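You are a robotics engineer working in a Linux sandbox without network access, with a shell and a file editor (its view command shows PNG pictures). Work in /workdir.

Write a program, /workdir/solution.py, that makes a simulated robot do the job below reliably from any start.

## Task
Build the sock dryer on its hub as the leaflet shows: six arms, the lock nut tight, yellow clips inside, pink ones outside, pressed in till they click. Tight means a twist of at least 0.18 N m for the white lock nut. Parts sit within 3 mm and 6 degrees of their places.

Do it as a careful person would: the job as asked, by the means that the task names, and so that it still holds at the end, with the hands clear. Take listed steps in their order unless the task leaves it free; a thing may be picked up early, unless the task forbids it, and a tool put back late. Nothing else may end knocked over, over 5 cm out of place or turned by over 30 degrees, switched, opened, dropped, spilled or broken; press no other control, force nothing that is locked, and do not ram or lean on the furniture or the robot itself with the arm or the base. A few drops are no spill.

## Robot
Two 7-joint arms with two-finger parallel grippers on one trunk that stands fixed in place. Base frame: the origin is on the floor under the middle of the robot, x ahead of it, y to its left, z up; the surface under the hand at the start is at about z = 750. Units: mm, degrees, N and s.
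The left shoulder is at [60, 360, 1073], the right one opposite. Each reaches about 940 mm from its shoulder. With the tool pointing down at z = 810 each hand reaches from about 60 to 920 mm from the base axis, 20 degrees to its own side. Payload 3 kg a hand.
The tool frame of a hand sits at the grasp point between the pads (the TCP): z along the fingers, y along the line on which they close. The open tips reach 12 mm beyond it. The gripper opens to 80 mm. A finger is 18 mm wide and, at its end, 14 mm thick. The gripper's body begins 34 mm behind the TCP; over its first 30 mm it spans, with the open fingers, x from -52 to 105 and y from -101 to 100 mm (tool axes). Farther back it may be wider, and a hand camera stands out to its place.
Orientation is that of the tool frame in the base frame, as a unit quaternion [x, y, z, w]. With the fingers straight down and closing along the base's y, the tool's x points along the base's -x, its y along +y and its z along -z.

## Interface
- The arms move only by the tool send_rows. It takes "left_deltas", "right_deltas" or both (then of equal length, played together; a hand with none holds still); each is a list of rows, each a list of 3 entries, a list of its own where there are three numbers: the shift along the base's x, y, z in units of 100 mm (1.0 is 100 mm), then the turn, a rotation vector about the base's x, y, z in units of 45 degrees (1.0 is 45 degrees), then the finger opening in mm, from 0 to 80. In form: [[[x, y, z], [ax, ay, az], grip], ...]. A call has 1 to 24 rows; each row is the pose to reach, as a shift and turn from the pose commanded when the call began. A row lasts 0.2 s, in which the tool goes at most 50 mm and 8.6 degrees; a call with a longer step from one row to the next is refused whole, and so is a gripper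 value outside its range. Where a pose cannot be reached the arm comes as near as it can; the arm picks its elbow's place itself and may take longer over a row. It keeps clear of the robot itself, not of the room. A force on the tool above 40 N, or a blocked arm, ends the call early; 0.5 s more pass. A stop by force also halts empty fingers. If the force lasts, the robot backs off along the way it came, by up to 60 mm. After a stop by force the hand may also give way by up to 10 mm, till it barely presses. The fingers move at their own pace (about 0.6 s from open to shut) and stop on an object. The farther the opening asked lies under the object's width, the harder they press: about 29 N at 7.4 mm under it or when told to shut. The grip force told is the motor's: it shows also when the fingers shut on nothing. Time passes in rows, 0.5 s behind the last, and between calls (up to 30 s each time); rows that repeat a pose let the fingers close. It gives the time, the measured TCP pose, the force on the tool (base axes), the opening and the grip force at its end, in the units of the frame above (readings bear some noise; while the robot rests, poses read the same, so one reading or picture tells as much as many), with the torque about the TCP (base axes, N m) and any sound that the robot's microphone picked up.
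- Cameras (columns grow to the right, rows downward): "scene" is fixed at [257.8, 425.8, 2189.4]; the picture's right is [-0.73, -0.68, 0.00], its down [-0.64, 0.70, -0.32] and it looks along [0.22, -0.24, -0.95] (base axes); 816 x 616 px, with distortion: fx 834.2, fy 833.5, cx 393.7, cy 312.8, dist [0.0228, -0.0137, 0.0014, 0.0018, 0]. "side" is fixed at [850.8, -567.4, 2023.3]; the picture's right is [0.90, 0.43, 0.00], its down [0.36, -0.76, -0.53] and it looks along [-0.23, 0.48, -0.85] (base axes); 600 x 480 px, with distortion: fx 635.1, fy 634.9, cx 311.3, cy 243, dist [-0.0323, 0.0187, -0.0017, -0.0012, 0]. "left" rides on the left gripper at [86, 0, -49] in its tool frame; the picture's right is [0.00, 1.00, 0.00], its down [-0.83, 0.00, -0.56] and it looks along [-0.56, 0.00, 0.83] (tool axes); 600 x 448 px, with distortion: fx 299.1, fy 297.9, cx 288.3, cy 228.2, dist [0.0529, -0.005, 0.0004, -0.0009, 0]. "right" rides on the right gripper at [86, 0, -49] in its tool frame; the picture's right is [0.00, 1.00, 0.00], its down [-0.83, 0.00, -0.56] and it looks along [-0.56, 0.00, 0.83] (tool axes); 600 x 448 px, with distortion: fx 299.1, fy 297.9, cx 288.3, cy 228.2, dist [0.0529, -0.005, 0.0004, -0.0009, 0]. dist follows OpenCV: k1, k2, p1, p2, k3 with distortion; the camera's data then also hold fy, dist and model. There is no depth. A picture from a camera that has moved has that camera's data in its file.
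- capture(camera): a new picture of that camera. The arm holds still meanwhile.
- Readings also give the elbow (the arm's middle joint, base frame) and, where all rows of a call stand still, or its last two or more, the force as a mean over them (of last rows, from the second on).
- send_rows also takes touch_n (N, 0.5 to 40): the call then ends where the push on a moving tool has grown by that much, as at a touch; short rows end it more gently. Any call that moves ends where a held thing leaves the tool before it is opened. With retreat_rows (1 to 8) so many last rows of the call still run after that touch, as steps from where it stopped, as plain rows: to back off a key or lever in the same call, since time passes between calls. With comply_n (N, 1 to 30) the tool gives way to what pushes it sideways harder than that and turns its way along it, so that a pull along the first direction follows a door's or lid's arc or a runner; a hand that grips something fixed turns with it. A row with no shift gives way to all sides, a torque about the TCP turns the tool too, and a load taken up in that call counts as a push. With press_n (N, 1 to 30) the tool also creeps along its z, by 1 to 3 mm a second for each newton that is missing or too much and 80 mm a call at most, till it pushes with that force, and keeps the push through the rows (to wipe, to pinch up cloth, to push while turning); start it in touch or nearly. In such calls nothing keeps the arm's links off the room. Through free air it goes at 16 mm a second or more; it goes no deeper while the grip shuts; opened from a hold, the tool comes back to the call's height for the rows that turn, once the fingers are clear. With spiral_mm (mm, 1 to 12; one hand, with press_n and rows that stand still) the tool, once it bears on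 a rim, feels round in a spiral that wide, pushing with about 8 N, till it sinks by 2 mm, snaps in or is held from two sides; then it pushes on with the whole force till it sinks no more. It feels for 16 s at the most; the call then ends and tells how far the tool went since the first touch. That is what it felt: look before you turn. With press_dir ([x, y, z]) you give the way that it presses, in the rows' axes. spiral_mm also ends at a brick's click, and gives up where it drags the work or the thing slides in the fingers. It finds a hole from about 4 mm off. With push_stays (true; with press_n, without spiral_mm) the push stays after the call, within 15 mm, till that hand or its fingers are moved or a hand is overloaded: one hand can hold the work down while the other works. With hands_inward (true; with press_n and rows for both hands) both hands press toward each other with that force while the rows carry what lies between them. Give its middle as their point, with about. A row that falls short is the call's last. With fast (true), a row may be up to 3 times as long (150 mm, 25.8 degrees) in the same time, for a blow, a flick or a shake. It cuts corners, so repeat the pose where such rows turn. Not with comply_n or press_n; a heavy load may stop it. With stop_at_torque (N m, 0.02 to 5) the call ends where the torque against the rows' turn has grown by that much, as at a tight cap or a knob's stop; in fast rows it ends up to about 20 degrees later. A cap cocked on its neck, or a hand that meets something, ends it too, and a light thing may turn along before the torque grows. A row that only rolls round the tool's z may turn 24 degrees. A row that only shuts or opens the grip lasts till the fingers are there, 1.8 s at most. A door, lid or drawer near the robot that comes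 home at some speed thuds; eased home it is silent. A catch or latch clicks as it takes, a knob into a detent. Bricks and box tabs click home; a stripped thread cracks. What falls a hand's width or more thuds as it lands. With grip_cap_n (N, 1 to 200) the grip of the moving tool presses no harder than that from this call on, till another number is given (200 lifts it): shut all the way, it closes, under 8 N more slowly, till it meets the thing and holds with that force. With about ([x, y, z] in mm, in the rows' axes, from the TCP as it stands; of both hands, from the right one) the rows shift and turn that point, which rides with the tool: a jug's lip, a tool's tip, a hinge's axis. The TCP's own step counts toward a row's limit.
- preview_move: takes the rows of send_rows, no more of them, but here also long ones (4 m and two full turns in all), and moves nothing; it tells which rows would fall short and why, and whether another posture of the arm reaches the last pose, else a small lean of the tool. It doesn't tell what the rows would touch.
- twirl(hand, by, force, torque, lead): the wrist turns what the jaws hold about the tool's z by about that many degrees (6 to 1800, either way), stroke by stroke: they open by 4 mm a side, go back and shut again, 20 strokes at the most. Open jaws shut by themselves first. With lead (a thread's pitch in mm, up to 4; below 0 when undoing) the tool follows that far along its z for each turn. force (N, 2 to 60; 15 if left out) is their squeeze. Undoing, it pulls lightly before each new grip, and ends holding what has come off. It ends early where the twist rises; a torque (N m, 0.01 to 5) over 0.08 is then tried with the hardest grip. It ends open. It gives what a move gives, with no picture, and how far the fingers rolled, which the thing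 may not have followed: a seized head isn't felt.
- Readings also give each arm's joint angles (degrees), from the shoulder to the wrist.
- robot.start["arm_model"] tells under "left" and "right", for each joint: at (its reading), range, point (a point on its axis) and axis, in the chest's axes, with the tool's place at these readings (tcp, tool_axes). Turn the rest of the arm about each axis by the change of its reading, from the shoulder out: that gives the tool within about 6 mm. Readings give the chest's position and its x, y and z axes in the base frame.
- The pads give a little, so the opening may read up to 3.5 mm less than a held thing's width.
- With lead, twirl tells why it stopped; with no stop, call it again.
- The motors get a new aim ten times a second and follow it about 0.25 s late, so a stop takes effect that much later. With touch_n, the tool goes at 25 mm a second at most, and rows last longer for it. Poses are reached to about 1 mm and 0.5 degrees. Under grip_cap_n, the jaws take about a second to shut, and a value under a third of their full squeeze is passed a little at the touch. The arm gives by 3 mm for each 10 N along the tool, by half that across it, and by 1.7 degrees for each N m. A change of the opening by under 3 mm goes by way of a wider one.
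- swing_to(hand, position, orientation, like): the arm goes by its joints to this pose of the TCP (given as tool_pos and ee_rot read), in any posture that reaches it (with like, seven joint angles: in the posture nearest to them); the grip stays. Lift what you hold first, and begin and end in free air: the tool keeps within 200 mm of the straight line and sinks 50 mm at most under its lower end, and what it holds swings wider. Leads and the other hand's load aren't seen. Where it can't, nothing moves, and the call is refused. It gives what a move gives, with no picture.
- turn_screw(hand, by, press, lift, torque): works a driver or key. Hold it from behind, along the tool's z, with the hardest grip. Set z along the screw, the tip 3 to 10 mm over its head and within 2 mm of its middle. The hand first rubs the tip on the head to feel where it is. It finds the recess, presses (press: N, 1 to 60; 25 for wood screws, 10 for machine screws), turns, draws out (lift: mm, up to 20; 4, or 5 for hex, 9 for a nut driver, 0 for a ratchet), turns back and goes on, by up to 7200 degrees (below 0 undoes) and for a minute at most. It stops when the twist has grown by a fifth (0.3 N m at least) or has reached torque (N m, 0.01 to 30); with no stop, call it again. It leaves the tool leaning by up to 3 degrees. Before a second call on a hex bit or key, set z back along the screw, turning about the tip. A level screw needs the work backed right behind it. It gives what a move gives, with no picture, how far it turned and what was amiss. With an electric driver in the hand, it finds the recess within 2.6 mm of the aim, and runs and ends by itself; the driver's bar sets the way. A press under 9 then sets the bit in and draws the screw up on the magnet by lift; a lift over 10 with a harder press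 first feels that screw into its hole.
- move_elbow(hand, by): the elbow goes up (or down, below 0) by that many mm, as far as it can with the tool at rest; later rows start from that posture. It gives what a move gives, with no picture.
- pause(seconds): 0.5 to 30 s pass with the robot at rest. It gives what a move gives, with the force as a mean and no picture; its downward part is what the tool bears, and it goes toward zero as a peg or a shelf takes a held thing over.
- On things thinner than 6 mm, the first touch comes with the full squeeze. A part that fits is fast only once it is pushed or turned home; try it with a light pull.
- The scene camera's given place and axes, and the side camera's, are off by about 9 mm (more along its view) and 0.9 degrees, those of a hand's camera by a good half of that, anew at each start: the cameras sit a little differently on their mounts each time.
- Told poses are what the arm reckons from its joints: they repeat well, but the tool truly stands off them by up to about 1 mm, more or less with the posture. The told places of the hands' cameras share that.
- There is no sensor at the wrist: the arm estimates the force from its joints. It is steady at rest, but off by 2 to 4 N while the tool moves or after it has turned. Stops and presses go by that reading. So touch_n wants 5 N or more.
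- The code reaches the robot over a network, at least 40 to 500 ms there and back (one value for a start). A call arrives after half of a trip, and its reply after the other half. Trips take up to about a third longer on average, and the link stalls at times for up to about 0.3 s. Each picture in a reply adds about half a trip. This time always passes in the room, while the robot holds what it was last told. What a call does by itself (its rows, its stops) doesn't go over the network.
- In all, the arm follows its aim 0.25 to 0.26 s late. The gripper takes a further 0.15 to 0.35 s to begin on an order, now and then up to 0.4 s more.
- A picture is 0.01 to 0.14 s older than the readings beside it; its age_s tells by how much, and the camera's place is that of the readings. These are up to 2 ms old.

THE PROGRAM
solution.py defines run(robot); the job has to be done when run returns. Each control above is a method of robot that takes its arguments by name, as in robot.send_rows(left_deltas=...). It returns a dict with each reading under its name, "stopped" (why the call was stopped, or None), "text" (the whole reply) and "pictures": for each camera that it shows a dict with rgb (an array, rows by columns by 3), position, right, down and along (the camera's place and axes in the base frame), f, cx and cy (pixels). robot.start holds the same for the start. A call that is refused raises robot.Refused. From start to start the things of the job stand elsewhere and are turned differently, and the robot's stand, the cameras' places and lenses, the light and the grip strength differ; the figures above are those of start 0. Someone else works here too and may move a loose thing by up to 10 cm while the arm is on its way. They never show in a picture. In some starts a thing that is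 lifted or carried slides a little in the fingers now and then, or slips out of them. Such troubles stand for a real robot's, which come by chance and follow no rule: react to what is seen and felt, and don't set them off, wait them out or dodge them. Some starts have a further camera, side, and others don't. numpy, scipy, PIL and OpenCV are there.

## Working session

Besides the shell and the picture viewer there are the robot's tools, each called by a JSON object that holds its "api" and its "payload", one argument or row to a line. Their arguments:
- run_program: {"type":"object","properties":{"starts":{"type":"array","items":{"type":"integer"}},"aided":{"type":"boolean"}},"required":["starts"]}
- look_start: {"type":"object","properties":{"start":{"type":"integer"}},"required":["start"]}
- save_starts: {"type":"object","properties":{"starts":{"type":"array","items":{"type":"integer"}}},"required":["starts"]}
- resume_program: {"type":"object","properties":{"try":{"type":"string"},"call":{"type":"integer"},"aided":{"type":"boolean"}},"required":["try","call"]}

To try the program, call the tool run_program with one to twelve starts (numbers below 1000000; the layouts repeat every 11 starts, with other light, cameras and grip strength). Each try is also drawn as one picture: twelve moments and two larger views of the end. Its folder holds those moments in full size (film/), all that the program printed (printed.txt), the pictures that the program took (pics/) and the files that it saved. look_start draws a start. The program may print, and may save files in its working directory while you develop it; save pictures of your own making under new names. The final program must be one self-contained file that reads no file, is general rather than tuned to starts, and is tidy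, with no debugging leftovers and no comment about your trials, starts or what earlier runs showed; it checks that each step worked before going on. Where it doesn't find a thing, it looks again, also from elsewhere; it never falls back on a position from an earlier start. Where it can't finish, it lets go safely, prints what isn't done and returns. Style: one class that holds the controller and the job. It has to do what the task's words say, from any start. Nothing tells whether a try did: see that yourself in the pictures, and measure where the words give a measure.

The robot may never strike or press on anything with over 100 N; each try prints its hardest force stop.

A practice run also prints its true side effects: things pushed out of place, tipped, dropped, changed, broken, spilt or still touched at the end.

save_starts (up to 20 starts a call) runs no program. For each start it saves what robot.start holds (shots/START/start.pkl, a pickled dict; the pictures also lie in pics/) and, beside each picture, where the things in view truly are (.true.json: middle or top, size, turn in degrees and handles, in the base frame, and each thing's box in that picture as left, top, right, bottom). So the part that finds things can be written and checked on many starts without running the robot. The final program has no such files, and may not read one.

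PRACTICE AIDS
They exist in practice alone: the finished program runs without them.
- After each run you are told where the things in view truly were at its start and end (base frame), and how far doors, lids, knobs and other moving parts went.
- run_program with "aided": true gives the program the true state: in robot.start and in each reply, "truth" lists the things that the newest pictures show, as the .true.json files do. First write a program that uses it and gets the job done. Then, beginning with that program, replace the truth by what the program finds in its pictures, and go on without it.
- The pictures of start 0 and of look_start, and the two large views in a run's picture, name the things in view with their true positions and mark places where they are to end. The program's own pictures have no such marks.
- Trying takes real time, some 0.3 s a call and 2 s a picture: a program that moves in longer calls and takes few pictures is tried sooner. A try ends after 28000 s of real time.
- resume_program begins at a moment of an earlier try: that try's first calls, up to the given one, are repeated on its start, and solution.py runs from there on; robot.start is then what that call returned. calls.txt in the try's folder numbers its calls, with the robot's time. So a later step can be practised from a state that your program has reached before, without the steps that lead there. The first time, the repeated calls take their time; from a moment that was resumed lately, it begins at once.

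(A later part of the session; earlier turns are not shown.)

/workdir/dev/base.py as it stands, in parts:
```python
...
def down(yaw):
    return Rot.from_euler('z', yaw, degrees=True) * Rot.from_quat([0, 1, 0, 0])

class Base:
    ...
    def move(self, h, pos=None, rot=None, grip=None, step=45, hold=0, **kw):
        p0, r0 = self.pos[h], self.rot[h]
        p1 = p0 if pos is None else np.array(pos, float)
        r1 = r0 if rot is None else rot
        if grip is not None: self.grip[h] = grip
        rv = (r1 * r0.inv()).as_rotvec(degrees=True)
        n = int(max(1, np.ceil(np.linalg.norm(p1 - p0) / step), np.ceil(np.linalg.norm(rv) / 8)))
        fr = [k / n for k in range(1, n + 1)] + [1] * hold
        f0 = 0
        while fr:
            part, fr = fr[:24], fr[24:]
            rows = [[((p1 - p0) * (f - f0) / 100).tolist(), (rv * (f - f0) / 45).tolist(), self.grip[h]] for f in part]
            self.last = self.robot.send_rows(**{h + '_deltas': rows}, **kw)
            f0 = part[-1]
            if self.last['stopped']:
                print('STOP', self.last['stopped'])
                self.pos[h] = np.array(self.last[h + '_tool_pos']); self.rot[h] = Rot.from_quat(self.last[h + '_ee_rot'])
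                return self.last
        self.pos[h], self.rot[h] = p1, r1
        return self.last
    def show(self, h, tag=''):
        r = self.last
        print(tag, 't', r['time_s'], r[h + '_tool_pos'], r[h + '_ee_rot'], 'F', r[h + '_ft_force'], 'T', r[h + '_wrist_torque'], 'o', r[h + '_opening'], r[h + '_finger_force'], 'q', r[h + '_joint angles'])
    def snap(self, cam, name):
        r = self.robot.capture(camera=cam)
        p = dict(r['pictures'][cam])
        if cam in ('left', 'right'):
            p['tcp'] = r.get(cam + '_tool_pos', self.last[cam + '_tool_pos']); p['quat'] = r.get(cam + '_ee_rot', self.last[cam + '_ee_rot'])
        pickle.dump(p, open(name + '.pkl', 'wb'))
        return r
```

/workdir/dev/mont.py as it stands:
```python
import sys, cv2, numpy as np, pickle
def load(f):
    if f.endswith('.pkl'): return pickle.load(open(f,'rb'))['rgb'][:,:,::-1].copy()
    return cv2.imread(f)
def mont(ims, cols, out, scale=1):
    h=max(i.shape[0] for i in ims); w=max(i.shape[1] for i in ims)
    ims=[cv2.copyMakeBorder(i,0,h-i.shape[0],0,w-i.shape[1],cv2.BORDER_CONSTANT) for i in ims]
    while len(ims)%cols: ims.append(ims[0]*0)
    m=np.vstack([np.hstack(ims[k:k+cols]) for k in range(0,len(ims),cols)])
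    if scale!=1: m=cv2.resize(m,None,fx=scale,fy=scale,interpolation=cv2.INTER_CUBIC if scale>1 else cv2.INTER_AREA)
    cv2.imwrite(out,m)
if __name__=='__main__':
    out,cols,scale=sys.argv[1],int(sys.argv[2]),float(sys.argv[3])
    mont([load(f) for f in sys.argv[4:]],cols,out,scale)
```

View /workdir/v/a.png

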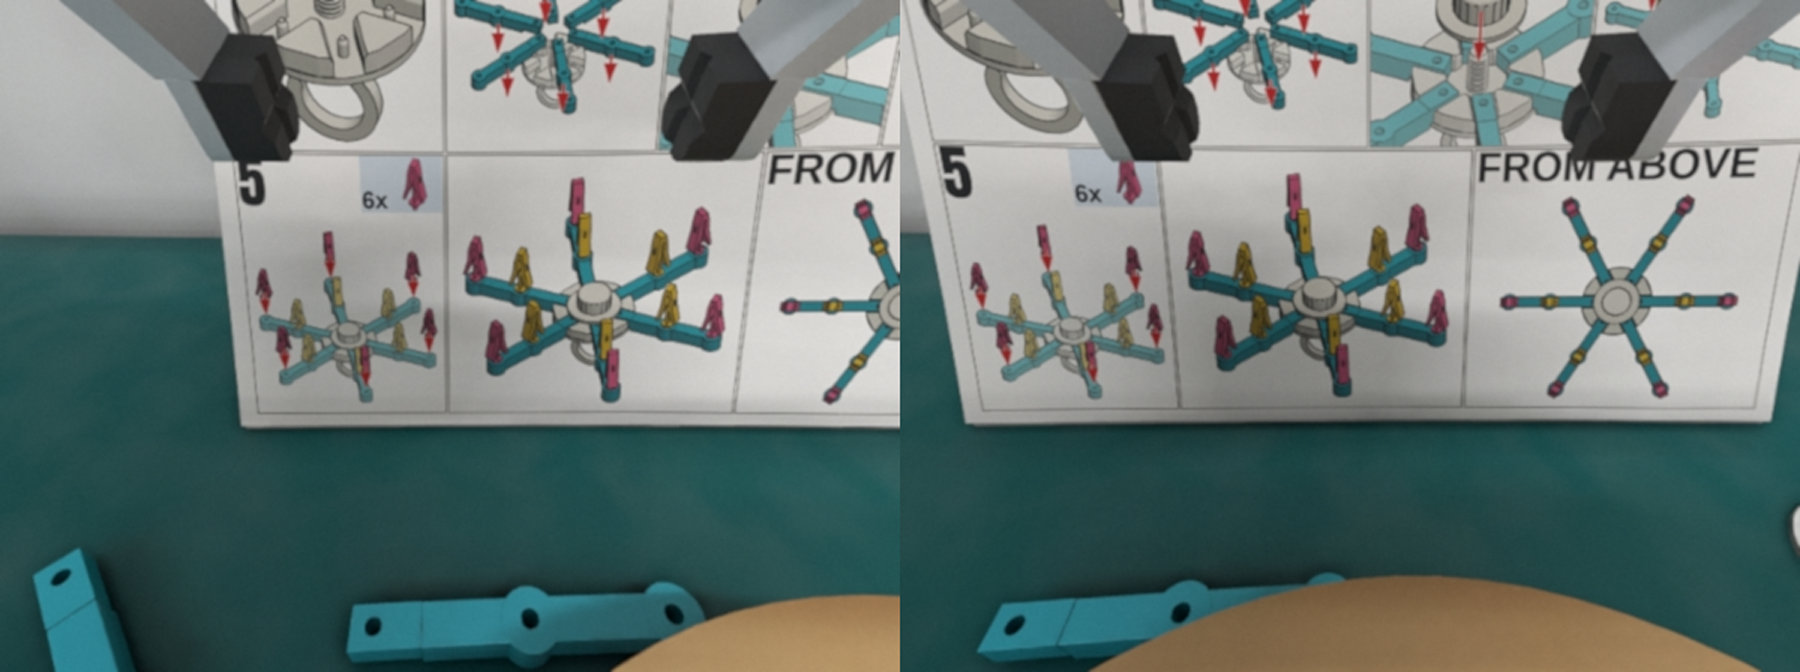

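View /workdir/v/b.png

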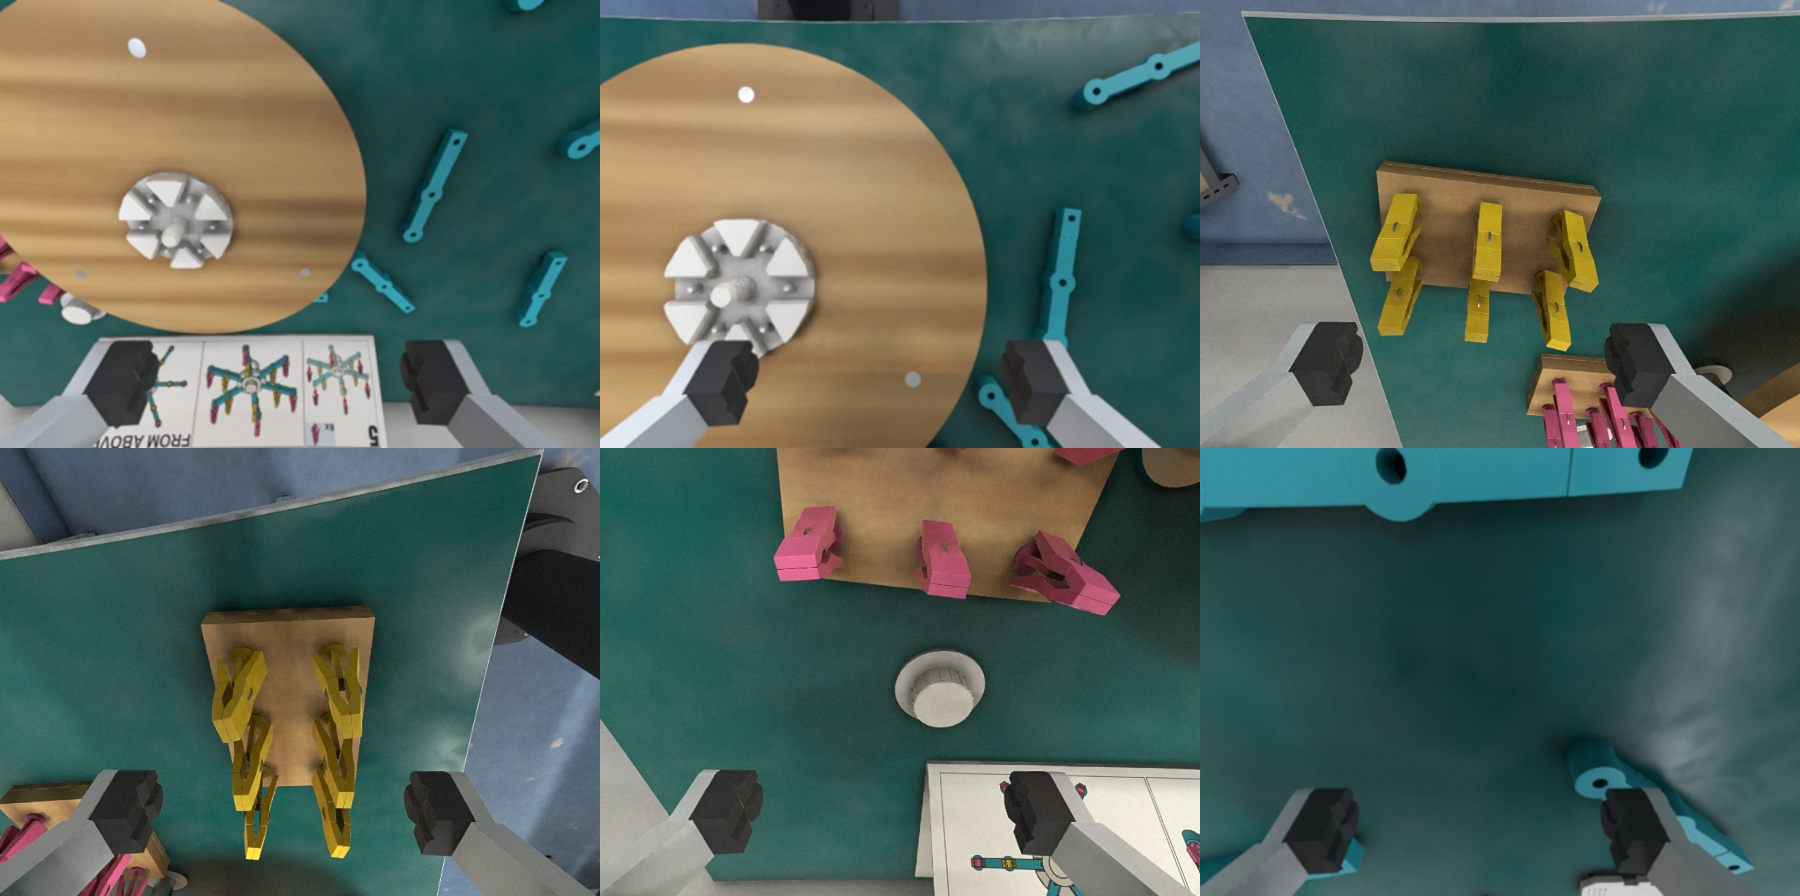

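```bash
cd /workdir; cat > dev/cam.py <<'EOF'
import numpy as np, cv2, pickle
from scipy.spatial.transform import Rotation as Rot
class Cam:
    def __init__(s,p):
        if isinstance(p,str): p=pickle.load(open(p,'rb'))
        s.p=p; s.rgb=p['rgb']; s.c=np.array(p['position'],float)
        M=np.array([p['right'],p['down'],p['along']],float).T
        u,_,vt=np.linalg.svd(M); s.R=u@vt
        s.K=np.array([[p['f'],0,p['cx']],[0,p.get('fy',p['f']),p['cy']],[0,0,1.]]); s.d=np.array(p.get('dist',np.zeros(5)),float)
        s.c0,s.R0=s.c.copy(),s.R.copy()
    def fix(s,e):
        s.c=s.c0+s.R0@e[:3]; s.R=s.R0@Rot.from_rotvec(e[3:],degrees=True).as_matrix(); return s
    def proj(s,X):
        X=np.asarray(X,float); Y=(X-s.c)@s.R
        x,y=Y[...,0]/Y[...,2],Y[...,1]/Y[...,2]; r=x*x+y*y; k1,k2,p1,p2,k3=s.d
        g=1+k1*r+k2*r*r+k3*r**3
        return np.stack([(x*g+2*p1*x*y+p2*(r+2*x*x))*s.K[0,0]+s.K[0,2],(y*g+p1*(r+2*y*y)+2*p2*x*y)*s.K[1,1]+s.K[1,2]],-1)
    def ray(s,uv):
        uv=np.asarray(uv,float); n=cv2.undistortPoints(uv.reshape(-1,1,2),s.K,s.d).reshape(-1,2)
        d=np.c_[n,np.ones(len(n))]@s.R.T
        return (d/np.linalg.norm(d,axis=1)[:,None]).reshape(uv.shape[:-1]+(3,))
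    def at(s,uv,z):
        d=s.ray(uv); return s.c+d*((z-s.c[2])/d[...,2])[...,None]
def tri(obs):
    A=np.zeros((3,3));b=np.zeros(3)
    for c,uv in obs:
        d=c.ray(uv);P=np.eye(3)-np.outer(d,d);A+=P;b+=P@c.c
    return np.linalg.solve(A,b)
EOF
python3 -c "
import sys; sys.path.insert(0,'dev')
from cam import *
R='runs/003_start0/'
a,b=Cam(R+'h0.pkl'),Cam(R+'h1.pkl')
print(tri([(a,(171,238)),(b,(122,296))]))
print(tri([(a,(137,48)),(b,(146,94))]))
print(tri([(a,(305,272)),(b,(312,379))]))
print(tri([(a,(171,187)),(b,(136,235))]))
n=Cam(R+'n0.pkl'); print(n.at((340,238),752))
for f in 'a0 leaf0 h0 h1 arm0 arm1 c0 c1 n0'.split():
    c=Cam(R+f+'.pkl'); T=Rot.from_quat(c.p['quat']); print(f,T.inv().apply(c.c-c.p['tcp']).round(2),(T.inv()*Rot.from_matrix(c.R)).as_rotvec(degrees=True).round(2))
"

```

```text
[672.77253151  97.26429196 856.44860562]
[546.99289335  97.31952293 827.77866525]
[734.66971904 206.34758221 828.97591431]
[638.71616558  96.67703099 836.30575669]
[858.6335272  -96.52520136 752.        ]
a0 [ 86.4   0.4 -48.6] [-26.88 -26.79  87.01]
leaf0 [ 86.45   0.43 -49.14] [-26.8  -26.68  87.08]
h0 [ 86.21   0.13 -48.62] [-26.81 -26.7   87.06]
h1 [ 86.49   0.36 -48.3 ] [-26.75 -26.89  86.97]
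arm0 [ 86.11  -0.18 -48.42] [-26.72 -26.77  87.05]
arm1 [ 85.91   0.7  -48.72] [-26.87 -26.76  87.2 ]
c0 [ 85.2    0.3  -48.53] [-26.86 -26.76  87.08]
c1 [ 85.41  -0.74 -48.58] [-26.85 -26.85  87.13]
n0 [ 85.6    0.44 -48.3 ] [-26.8  -26.82  87.11]
```

```bash
cd /workdir; python3 -c "
import sys; sys.path.insert(0,'dev')
from mont import *
mont([load(f'shots/{i}/pics/000_{h}.png') for i in [1,7,6,3,8,10] for h in ['right','left']],4,'v/a.png',.8)
"

```

```text
(no output)
```

View /workdir/v/a.png

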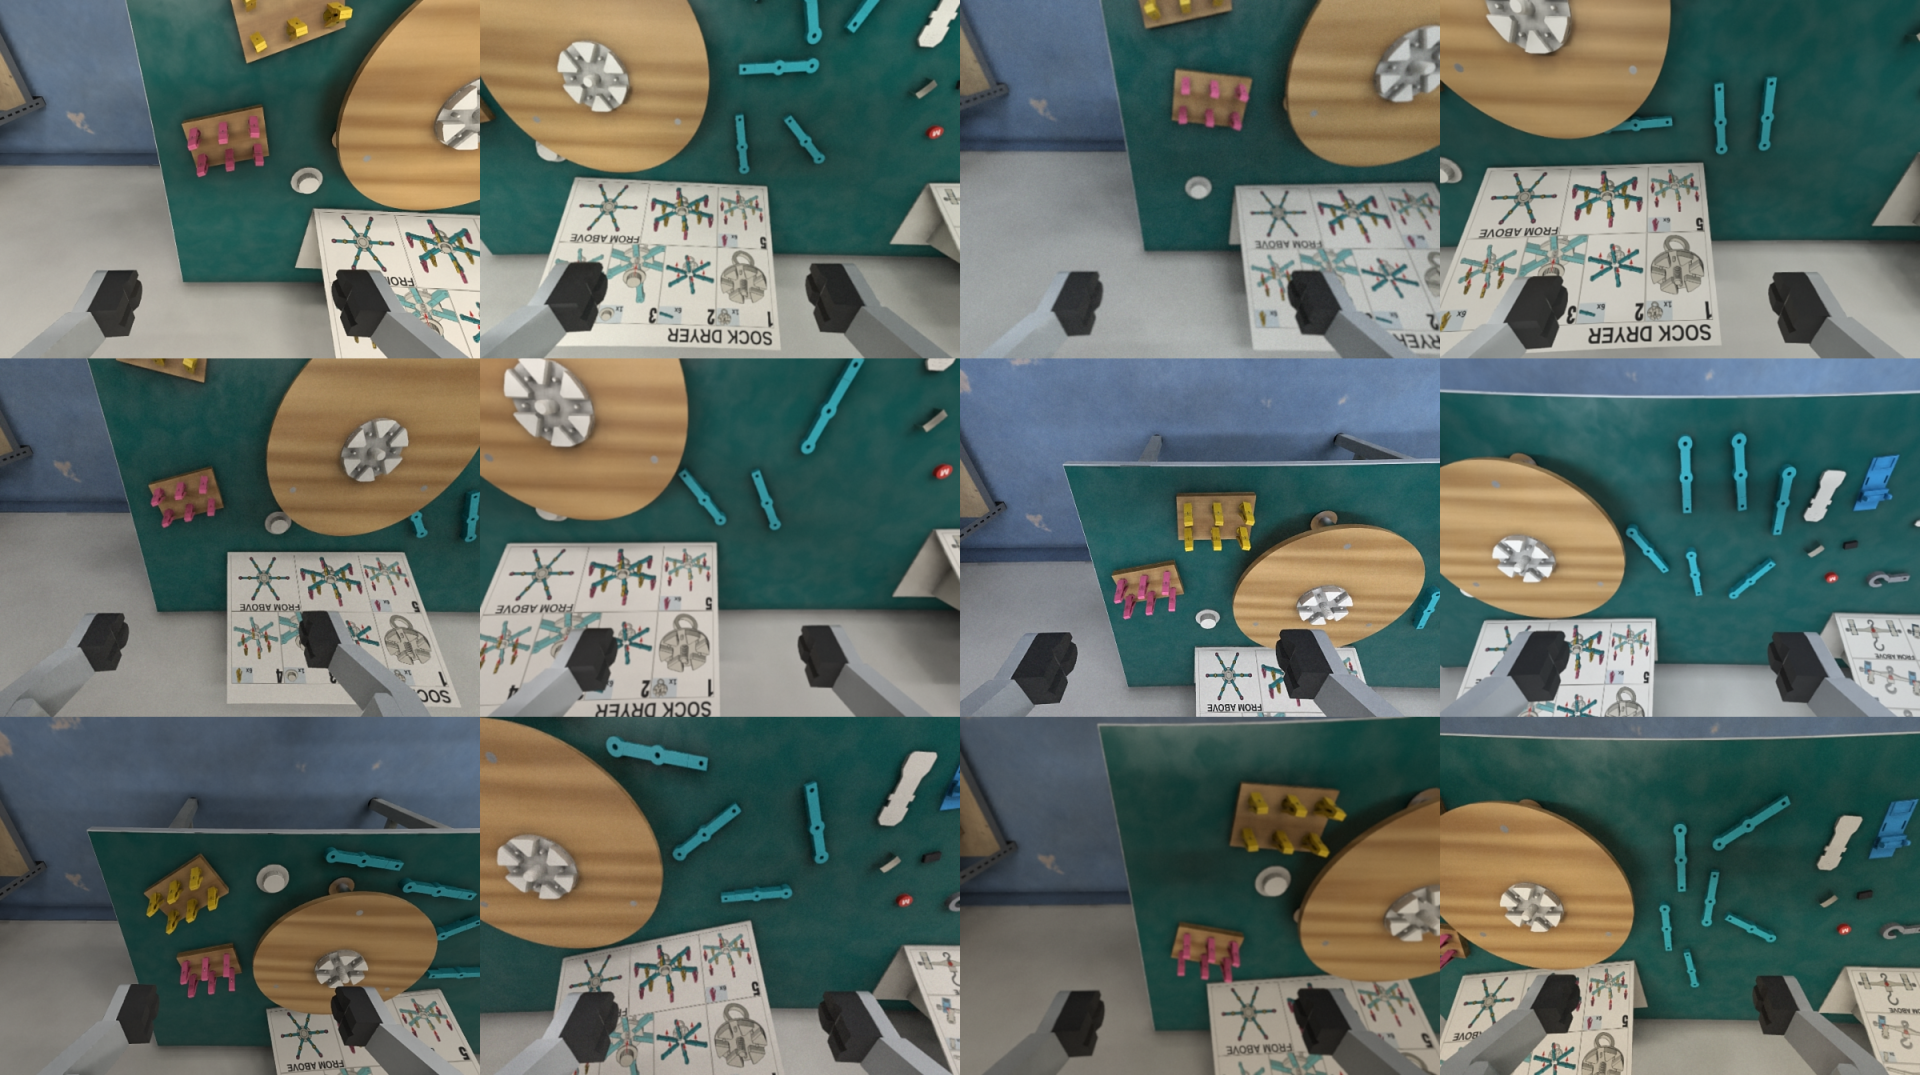

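```bash
cd /workdir; python3 -c "
import sys; sys.path.insert(0,'dev')
from cam import *
hub={0:(345,283),1:(325,350),2:(345,295),3:(356,258),4:(362,247),5:(387,272),6:(350,360),7:(368,266),8:(477,274),9:(375,279),10:(396,243)}
nut={0:(345,166),1:(214,353),2:(366,160),3:(355,166),4:(399,98),5:(302,205),6:(249,373),7:(506,149),8:(400,351),9:(556,194),10:(494,296)}
for i in hub:
    d=pickle.load(open(f'shots/{i}/start.pkl','rb')); c=Cam(d['pictures']['scene'])
    p=c.at(hub[i],836); n=c.at(nut[i],755)
    print(i,p.round(),'L',np.hypot(p[0]-60,p[1]-360).round(),'R',np.hypot(p[0]-60,p[1]+360).round(),'nut',n.round(), np.hypot(*(p-n)[:2]).round())
"

```

```text
0 [668. 106. 836.] L 658.0 R 766.0 nut [859. -87. 755.] 272.0
1 [531.  39. 836.] L 571.0 R 617.0 nut [ 682. -121.  755.] 220.0
2 [681. -47. 836.] L 743.0 R 695.0 nut [ 857. -328.  755.] 331.0
3 [ 646. -108.  836.] L 750.0 R 638.0 nut [ 784. -304.  755.] 240.0
4 [661.  49. 836.] L 676.0 R 727.0 nut [ 883. -251.  755.] 373.0
5 [ 639. -104.  836.] L 742.0 R 633.0 nut [799.  12. 755.] 198.0
6 [584. -63. 836.] L 674.0 R 602.0 nut [ 749. -168.  755.] 196.0
7 [405.  59. 836.] L 457.0 R 542.0 nut [ 645. -217.  755.] 366.0
8 [ 708. -100.  836.] L 795.0 R 699.0 nut [ 560. -227.  755.] 195.0
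9 [612. -73. 836.] L 701.0 R 622.0 nut [ 453. -454.  755.] 413.0
10 [671. -55. 836.] L 739.0 R 683.0 nut [ 662. -240.  755.] 185.0
```

```bash
cd /workdir; python3 - <<'EOF'
s=open('dev/base.py').read()
s=s.replace("""        p0, r0 = self.pos[h], self.rot[h]
        p1 = p0 if pos is None else np.array(pos, float)
        r1 = r0 if rot is None else rot
""","""        p0, r0 = np.array(self.last[h + '_tool_pos']), Rot.from_quat(self.last[h + '_ee_rot'])
        p1 = self.pos[h] if pos is None else np.array(pos, float)
        r1 = self.rot[h] if rot is None else rot
        if np.linalg.norm(p0 - self.pos[h]) < 1.5 and (r0 * self.rot[h].inv()).magnitude() < .015: p0, r0 = self.pos[h], self.rot[h]
""")
s+='''    def view(self, h, target, yaw, pitch, dist, name):
        R = down(yaw) * Rot.from_euler('y', pitch, degrees=True)
        p = np.array(target) - R.apply(np.array([86, 0, -49]) + dist * np.array([-.5624, 0, .8269]))
        self.move(h, p, R, hold=2); self.show(h, name + ' ' + str(p.round()))
        self.snap(h, name)
'''
open('dev/base.py','w').write(s)
EOF
cat dev/base.py > solution.py; cat >> solution.py <<'EOF'

def run(robot):
    b = Base(robot)
    b.move('left', [450, 500, 1100])
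    H = [646, -108, 836]
    b.move('right', [600, -150, 1000])
    k = 0
    for yaw, pitch, d in [(0, 0, 180), (0, 34, 150), (60, 20, 150), (120, 0, 160), (30, -15, 190), (-60, 10, 150), (-120, 25, 150), (-170, 0, 170)]:
        b.view('right', H, yaw, pitch, d, 'hub%d' % k); k += 1
    b.move('right', [600, -200, 1000], down(-90))
    b.move('right', [600, -200, 1000], down(0))
    for i, y in enumerate([-190, -70]):
        b.move('right', [800, y, 1010], down(0) * Rot.from_euler('y', -22, degrees=True)); b.show('right'); b.snap('right', 'leaf%d' % i)
    b.move('right', [700, -300, 1000], down(0))
    b.view('right', [784, -304, 760], 90, 0, 175, 'nut0')
    b.view('right', [784, -304, 760], 90, 34, 160, 'nut1')
    b.move('right', [700, -300, 1000], down(0))
    C = [508, -294, 800]
    b.view('right', C, 0, 0, 260, 'clip0')
    b.view('right', C, 0, 34, 150, 'clip1')
    b.move('right', [509, -339, 900], down(90))
    b.move('right', [509, -370, 840], down(90) * Rot.from_euler('y', -30, degrees=True), hold=2); b.show('right'); b.snap('right', 'clip2')
    b.move('right', [509, -370, 840], down(90) * Rot.from_euler('y', -45, degrees=True), hold=2); b.show('right'); b.snap('right', 'clip3')
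    b.move('right', [509, -339, 880], down(8), grip=34, hold=3); b.snap('right', 'clip4')
    b.move('right', [509, -339, 806], step=15, hold=2); b.show('right'); b.snap('right', 'clip5')
    b.move('right', grip=0, hold=2); b.show('right'); b.snap('right', 'clip6')
    b.move('right', [509, -339, 860], step=10, hold=2); b.show('right'); b.snap('right', 'clip7')
    A = [602, 328, 758]
    b.move('left', [600, 330, 950])
    b.view('left', A, 5, 34, 150, 'arm0')
    b.view('left', A, 95, 34, 150, 'arm1')
    b.view('left', A, 95, 0, 170, 'arm2')
    b.move('left', [602, 328, 810], down(5), grip=40, hold=3); b.snap('left', 'arm3')
    b.move('left', [620, 330, 810]);
    b.move('left', [620, 330, 765], step=15, hold=2); b.snap('left', 'arm4')
    b.move('left', grip=0, hold=2); b.show('left'); b.snap('left', 'arm5')
    b.move('left', [620, 330, 900], step=25, hold=2); b.show('left'); b.snap('left', 'arm6')
    b.move('left', [500, 110, 1050], down(0))
    b.move('right', [500, -300, 1050], down(90))
    b.view('right', [500, 110, 1045], 90, -56, 200, 'held0')
    b.view('right', [500, 110, 1045], 90, -80, 200, 'held1')
    b.view('right', [500, 110, 1100], 90, -56, 330, 'hand0')
    b.move('left', [500, 110, 1050], down(90)); b.snap('right', 'hand1')
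    b.move('left', [500, 330, 1050], down(0))
    b.move('left', [500, 330, 1050], down(-90))
    b.move('right', [500, -110, 1050], down(0))
    b.view('left', [500, -110, 1050], -90, -56, 190, 'heldc0')
    b.view('left', [500, -110, 1030], -90, -56, 250, 'heldc1')
    b.move('right', [500, -110, 1050], down(90)); b.snap('left', 'heldc2')
EOF
```

```text
(no output)
```

{"api": "run_program", "payload": {
  "starts": [3],
  "aided": true
}}

```text
start 3: the program ran to its end; ended at 115 s after 82 calls; force stops 0; side effects: dryer arm4 is still touched; dryer yellow2 is still touched; picture: runs/004_start3/film.png
truly, at the start (base frame, mm): teal dryer arm middle [706.0, 92.0, 758.0], turned -147.0 degrees; teal dryer arm middle [556.0, 161.0, 758.0], turned -176.0 degrees; teal dryer arm middle [552.0, 248.0, 758.0], turned -167.0 degrees; teal dryer arm middle [767.0, 188.0, 758.0], turned -168.0 degrees; teal dryer arm middle [602.0, 328.0, 758.0], turned -175.0 degrees; teal dryer arm middle [785.0, 308.0, 758.0], turned -34.0 degrees; yellow swivel clip middle [507.0, -249.0, 788.0], turned -14.0 degrees; yellow swivel clip middle [508.0, -294.0, 788.0], turned -3.0 degrees; yellow swivel clip middle [509.0, -339.0, 788.0], turned 8.0 degrees; yellow swivel clip middle [553.0, -248.0, 788.0], turned -11.0 degrees; yellow swivel clip middle [554.0, -293.0, 788.0], turned 0.0 degrees; yellow swivel clip middle [555.0, -338.0, 788.0], turned 11.0 degrees; pink swivel clip middle [654.0, -381.0, 788.0], turned -2.0 degrees; pink swivel clip middle [664.0, -425.0, 788.0], turned 9.0 degrees; pink swivel clip middle [674.0, -469.0, 788.0], turned 20.0 degrees; pink swivel clip middle [699.0, -371.0, 788.0], turned 1.0 degrees
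truly, at the end (base frame, mm): teal dryer arm middle [706.0, 92.0, 758.0], turned -147.0 degrees; teal dryer arm middle [556.0, 161.0, 758.0], turned -176.0 degrees; teal dryer arm middle [552.0, 248.0, 758.0], turned -167.0 degrees; teal dryer arm middle [767.0, 188.0, 758.0], turned -168.0 degrees; teal dryer arm middle [499.0, 43.0, 1052.0], turned -91.0 degrees; teal dryer arm middle [785.0, 308.0, 758.0], turned -34.0 degrees; yellow swivel clip middle [507.0, -249.0, 788.0], turned -14.0 degrees; yellow swivel clip middle [508.0, -294.0, 788.0], turned -3.0 degrees; yellow swivel clip middle [500.0, -110.0, 1033.0], turned 90.0 degrees; yellow swivel clip middle [553.0, -248.0, 788.0], turned -11.0 degrees; yellow swivel clip middle [554.0, -293.0, 788.0], turned 0.0 degrees; yellow swivel clip middle [555.0, -338.0, 788.0], turned 11.0 degrees; pink swivel clip middle [654.0, -381.0, 788.0], turned -2.0 degrees; pink swivel clip middle [664.0, -425.0, 788.0], turned 9.0 degrees; pink swivel clip middle [674.0, -469.0, 788.0], turned 20.0 degrees; pink swivel clip middle [699.0, -371.0, 788.0], turned 1.0 degrees
, 22.2, -52.3, 138.7, 63.9, 54.5, -148.4]
 t 55.2 [509.6, -369.7, 840.0] [-0.652, 0.654, 0.271, 0.271] F [4.6, -2.8, -2.5] T [0.3, 0.32, 0.33] o 80.1 0.1 q [33.2, 26.8, -48.5, 134.6, 69.9, 71.5, -156.2]
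 t 60.9 [509.4, -339.1, 805.7] [-0.07, 0.998, 0.0, 0.001] F [0.4, 0.3, -0.1] T [-0.06, 0.0, 0.05] o 34.1 0.0 q [67.1, 32.6, -56.1, 141.7, 57.4, 32.0, -45.4]
 t 62.6 [509.3, -339.0, 805.8] [-0.07, 0.998, 0.0, 0.001] F [0.7, 0.6, -0.1] T [-0.06, 0.03, 0.03] o 11.9 21.1 q [67.1, 32.6, -56.1, 141.7, 57.4, 32.0, -45.4]
 t 64.9 [509.3, -339.0, 859.9] [-0.07, 0.998, 0.0, 0.001] F [-0.4, -0.6, 0.2] T [0.1, -0.13, -0.05] o 11.9 21.2 q [79.0, 25.8, -70.7, 144.2, 45.1, 35.5, -37.1]
arm0 [645. 332. 819.] t 68.9 [644.9, 332.4, 819.3] [-0.041, 0.955, -0.014, -0.294] F [0.7, -1.3, -0.5] T [0.27, -0.01, -0.05] o 80.1 0.0 q [9.0, 46.7, -9.7, 85.0, 10.1, 83.2, 0.8]
arm1 [598. 371. 819.] t 72.4 [598.0, 371.7, 819.1] [0.706, -0.644, 0.215, 0.198] F [2.1, -3.9, -2.5] T [0.28, -0.03, 0.1] o 80.1 0.0 q [3.5, 27.2, -12.4, 123.1, 57.3, 49.2, 41.4]
arm2 [603. 318. 850.] t 74.4 [603.3, 318.9, 849.5] [0.738, -0.675, 0.001, 0.001] F [0.1, 0.3, -1.1] T [0.03, -0.08, 0.15] o 80.1 0.1 q [32.2, 22.7, -26.8, 127.9, 18.9, 33.0, 86.3]
 t 82.2 [620.2, 330.6, 765.1] [-0.044, 0.999, 0.0, -0.001] F [-0.1, -1.4, -0.9] T [0.17, -0.03, 0.08] o 13.4 20.8 q [11.6, 33.9, -7.6, 122.5, 10.5, 24.2, 0.8]
 t 84.5 [619.6, 330.1, 900.2] [-0.044, 0.999, 0.0, -0.001] F [0.5, -2.5, -0.8] T [0.33, -0.02, 0.14] o 13.4 20.9 q [14.3, 16.5, -11.2, 124.8, 5.0, 39.3, 4.7]
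held0 [ 5.000e+02 -1.000e+00  1.088e+03] t 91.9 [500.5, -1.4, 1088.5] [-0.624, 0.625, 0.332, 0.332] F [6.6, -5.4, -4.3] T [0.31, 0.34, 0.51] o 11.9 21.3 q [138.3, 13.0, -112.6, 130.9, 82.5, 59.1, -113.6]
held1 [ 500.   -9. 1039.] t 93.5 [500.5, -8.8, 1039.1] [-0.541, 0.543, 0.455, 0.453] F [2.8, -2.4, -3.8] T [0.36, 0.1, 0.44] o 11.9 20.6 q [137.9, -10.1, -113.5, 135.4, 96.5, 59.8, -140.9]
hand0 [ 500. -131. 1143.] t 95.4 [500.0, -131.1, 1142.2] [-0.623, 0.625, 0.332, 0.333] F [3.4, -3.3, -1.8] T [0.27, 0.11, 0.28] o 11.9 20.7 q [131.8, 28.0, -129.2, 134.5, 78.4, 85.1, -115.8]
heldc0 [ 500.   -9. 1093.] t 110.5 [501.1, -4.1, 1091.3] [0.624, 0.625, -0.332, 0.331] F [-1.7, 12.4, -6.2] T [-0.14, 0.08, -0.18] o 13.6 20.3 q [58.1, -5.1, -27.0, 131.1, 72.3, 45.9, -110.0]
heldc1 [ 500.   51. 1073.] t 112.1 [498.8, 46.8, 1074.8] [0.624, 0.625, -0.331, 0.332] F [0.4, -1.1, -0.6] T [0.12, 0.17, -0.3] o 13.6 20.9 q [54.7, -8.3, -29.2, 136.0, 70.6, 48.4, -114.2]
```

```bash
cd /workdir; R=runs/004_start3; python3 -c "
import sys; sys.path.insert(0,'dev')
from mont import *
mont([load('$R/hub%d.pkl'%n)[128:328,188:388] for n in range(8)],4,'v/a.png',2.2)
mont([load('$R/'+n+'.pkl') for n in ['held0','held1','hand0','hand1','heldc1','heldc2']],3,'v/b.png',1)
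mont([load('$R/'+n+'.pkl') for n in ['leaf0','leaf1','clip2','clip4','clip6','clip7','arm3','arm5','nut0']],3,'v/c.png',1)
"; head -16 $R/printed.txt | cut -c1-220
```

```text
hub0 [ 631. -108.  936.] t 5.7 [630.6, -107.9, 935.8] [0.001, 1.0, 0.001, 0.001] F [0.1, 0.7, 1.3] T [-0.04, -0.12, 0.07] o 80.1 0.1 q [13.0, 22.1, 11.6, 109.9, -5.7, 48.4, 27.6]
hub1 [ 689. -108.  897.] t 7.9 [688.9, -107.9, 897.1] [-0.001, 0.957, -0.002, -0.292] F [1.2, 1.9, 0.5] T [-0.03, -0.05, 0.22] o 80.1 0.1 q [13.3, 64.0, 12.1, 42.3, 1.0, 106.2, 21.7]
hub2 [660. -84. 906.] t 10.6 [659.7, -84.6, 906.1] [-0.493, 0.853, -0.086, -0.15] F [3.8, -0.9, -1.6] T [0.05, 0.26, -0.05] o 80.1 0.0 q [15.4, 41.2, 16.3, 81.7, -21.1, 77.1, -22.5]
hub3 [ 648. -111.  919.] t 13.2 [648.3, -111.9, 919.7] [0.867, -0.499, 0.0, -0.001] F [6.6, -1.5, -1.2] T [0.11, 0.53, 0.03] o 80.1 0.0 q [-5.2, 29.2, 31.0, 106.1, -19.2, 49.9, -85.1]
hub4 [ 604. -132.  935.] t 16.7 [604.5, -132.4, 935.0] [-0.258, 0.958, 0.034, 0.125] F [1.3, -0.6, -0.6] T [0.14, 0.06, 0.16] o 80.1 0.0 q [3.5, 13.4, 18.7, 129.0, -5.1, 23.6, -4.5]
hub5 [ 653. -121.  910.] t 20.2 [653.6, -120.4, 909.8] [0.498, 0.863, 0.044, -0.074] F [-5.0, 1.3, 1.6] T [-0.04, -0.68, 0.1] o 80.1 0.1 q [14.6, 27.6, 6.0, 104.9, 9.2, 49.7, 73.8]
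hub6 [ 629. -137.  903.] t 22.8 [629.4, -137.5, 903.6] [0.845, 0.49, 0.187, -0.107] F [-7.3, 4.8, 2.3] T [-0.32, -0.69, -0.32] o 80.1 0.1 q [14.5, 19.3, 7.1, 124.9, 39.8, 20.7, 105.0]
hub7 [ 655. -106.  928.] t 24.7 [641.6, -121.5, 915.3] [0.942, 0.315, 0.104, -0.06] F [-8.1, 2.8, 2.2] T [-0.18, -0.85, 0.01] o 80.1 0.1 q [88.6, 65.6, -81.5, 113.0, 83.7, 68.7, 119.0]
 t 31.4 [799.8, -189.3, 1010.4] [0.003, 0.982, -0.003, 0.191] F [0.3, -0.3, -0.1] T [0.07, 0.07, 0.08] o 80.1 0.0 q [63.2, 56.8, -70.0, 86.9, 59.9, 53.7, -14.9]
 t 32.7 [799.7, -69.3, 1009.4] [0.004, 0.981, -0.003, 0.193] F [-0.7, -2.4, 0.4] T [0.29, -0.13, 0.13] o 80.1 0.2 q [65.2, 62.1, -69.0, 75.0, 57.2, 57.2, -0.9]
nut0 [ 784. -316.  856.] t 39.4 [783.3, -317.9, 855.2] [-0.707, 0.708, -0.001, 0.002] F [5.5, -1.7, -1.7] T [0.12, 0.43, 0.05] o 80.1 0.1 q [37.6, 58.5, -48.3, 80.2, 46.3, 61.9, -108.8]
nut1 [ 784. -261.  831.] t 41.5 [784.2, -260.4, 831.4] [-0.674, 0.679, -0.205, -0.206] F [6.3, -0.4, -1.0] T [0.0, 0.31, -0.33] o 80.1 0.1 q [50.0, 75.7, -59.9, 68.2, 27.5, 67.6, -85.1]
clip0 [ 448. -294.  966.] t 46.7 [448.1, -293.9, 965.8] [-0.001, 1.0, 0.001, -0.001] F [-0.9, 1.5, 0.5] T [-0.06, -0.2, 0.05] o 80.1 0.0 q [117.1, 53.2, -107.8, 149.8, 56.1, 66.9, -31.7]
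clip1 [ 551. -294.  861.] t 48.8 [551.8, -293.4, 861.5] [0.001, 0.957, 0.002, -0.291] F [1.3, 2.2, 0.6] T [-0.09, -0.12, 0.11] o 80.1 0.1 q [62.6, 54.8, -66.0, 107.2, 43.4, 91.4, -24.7]
 t 53.7 [509.5, -369.0, 839.9] [0.684, -0.683, -0.181, -0.182] F [4.3, -1.8, -1.6] T [0.12, 0.3, 0.31] o 80.1 0.1 q [44.2, 22.2, -52.3, 138.7, 63.9, 54.5, -148.4]
 t 55.2 [509.6, -369.7, 840.0] [-0.652, 0.654, 0.271, 0.271] F [4.6, -2.8, -2.5] T [0.3, 0.32, 0.33] o 80.1 0.1 q [33.2, 26.8, -48.5, 134.6, 69.9, 71.5, -156.2]
```

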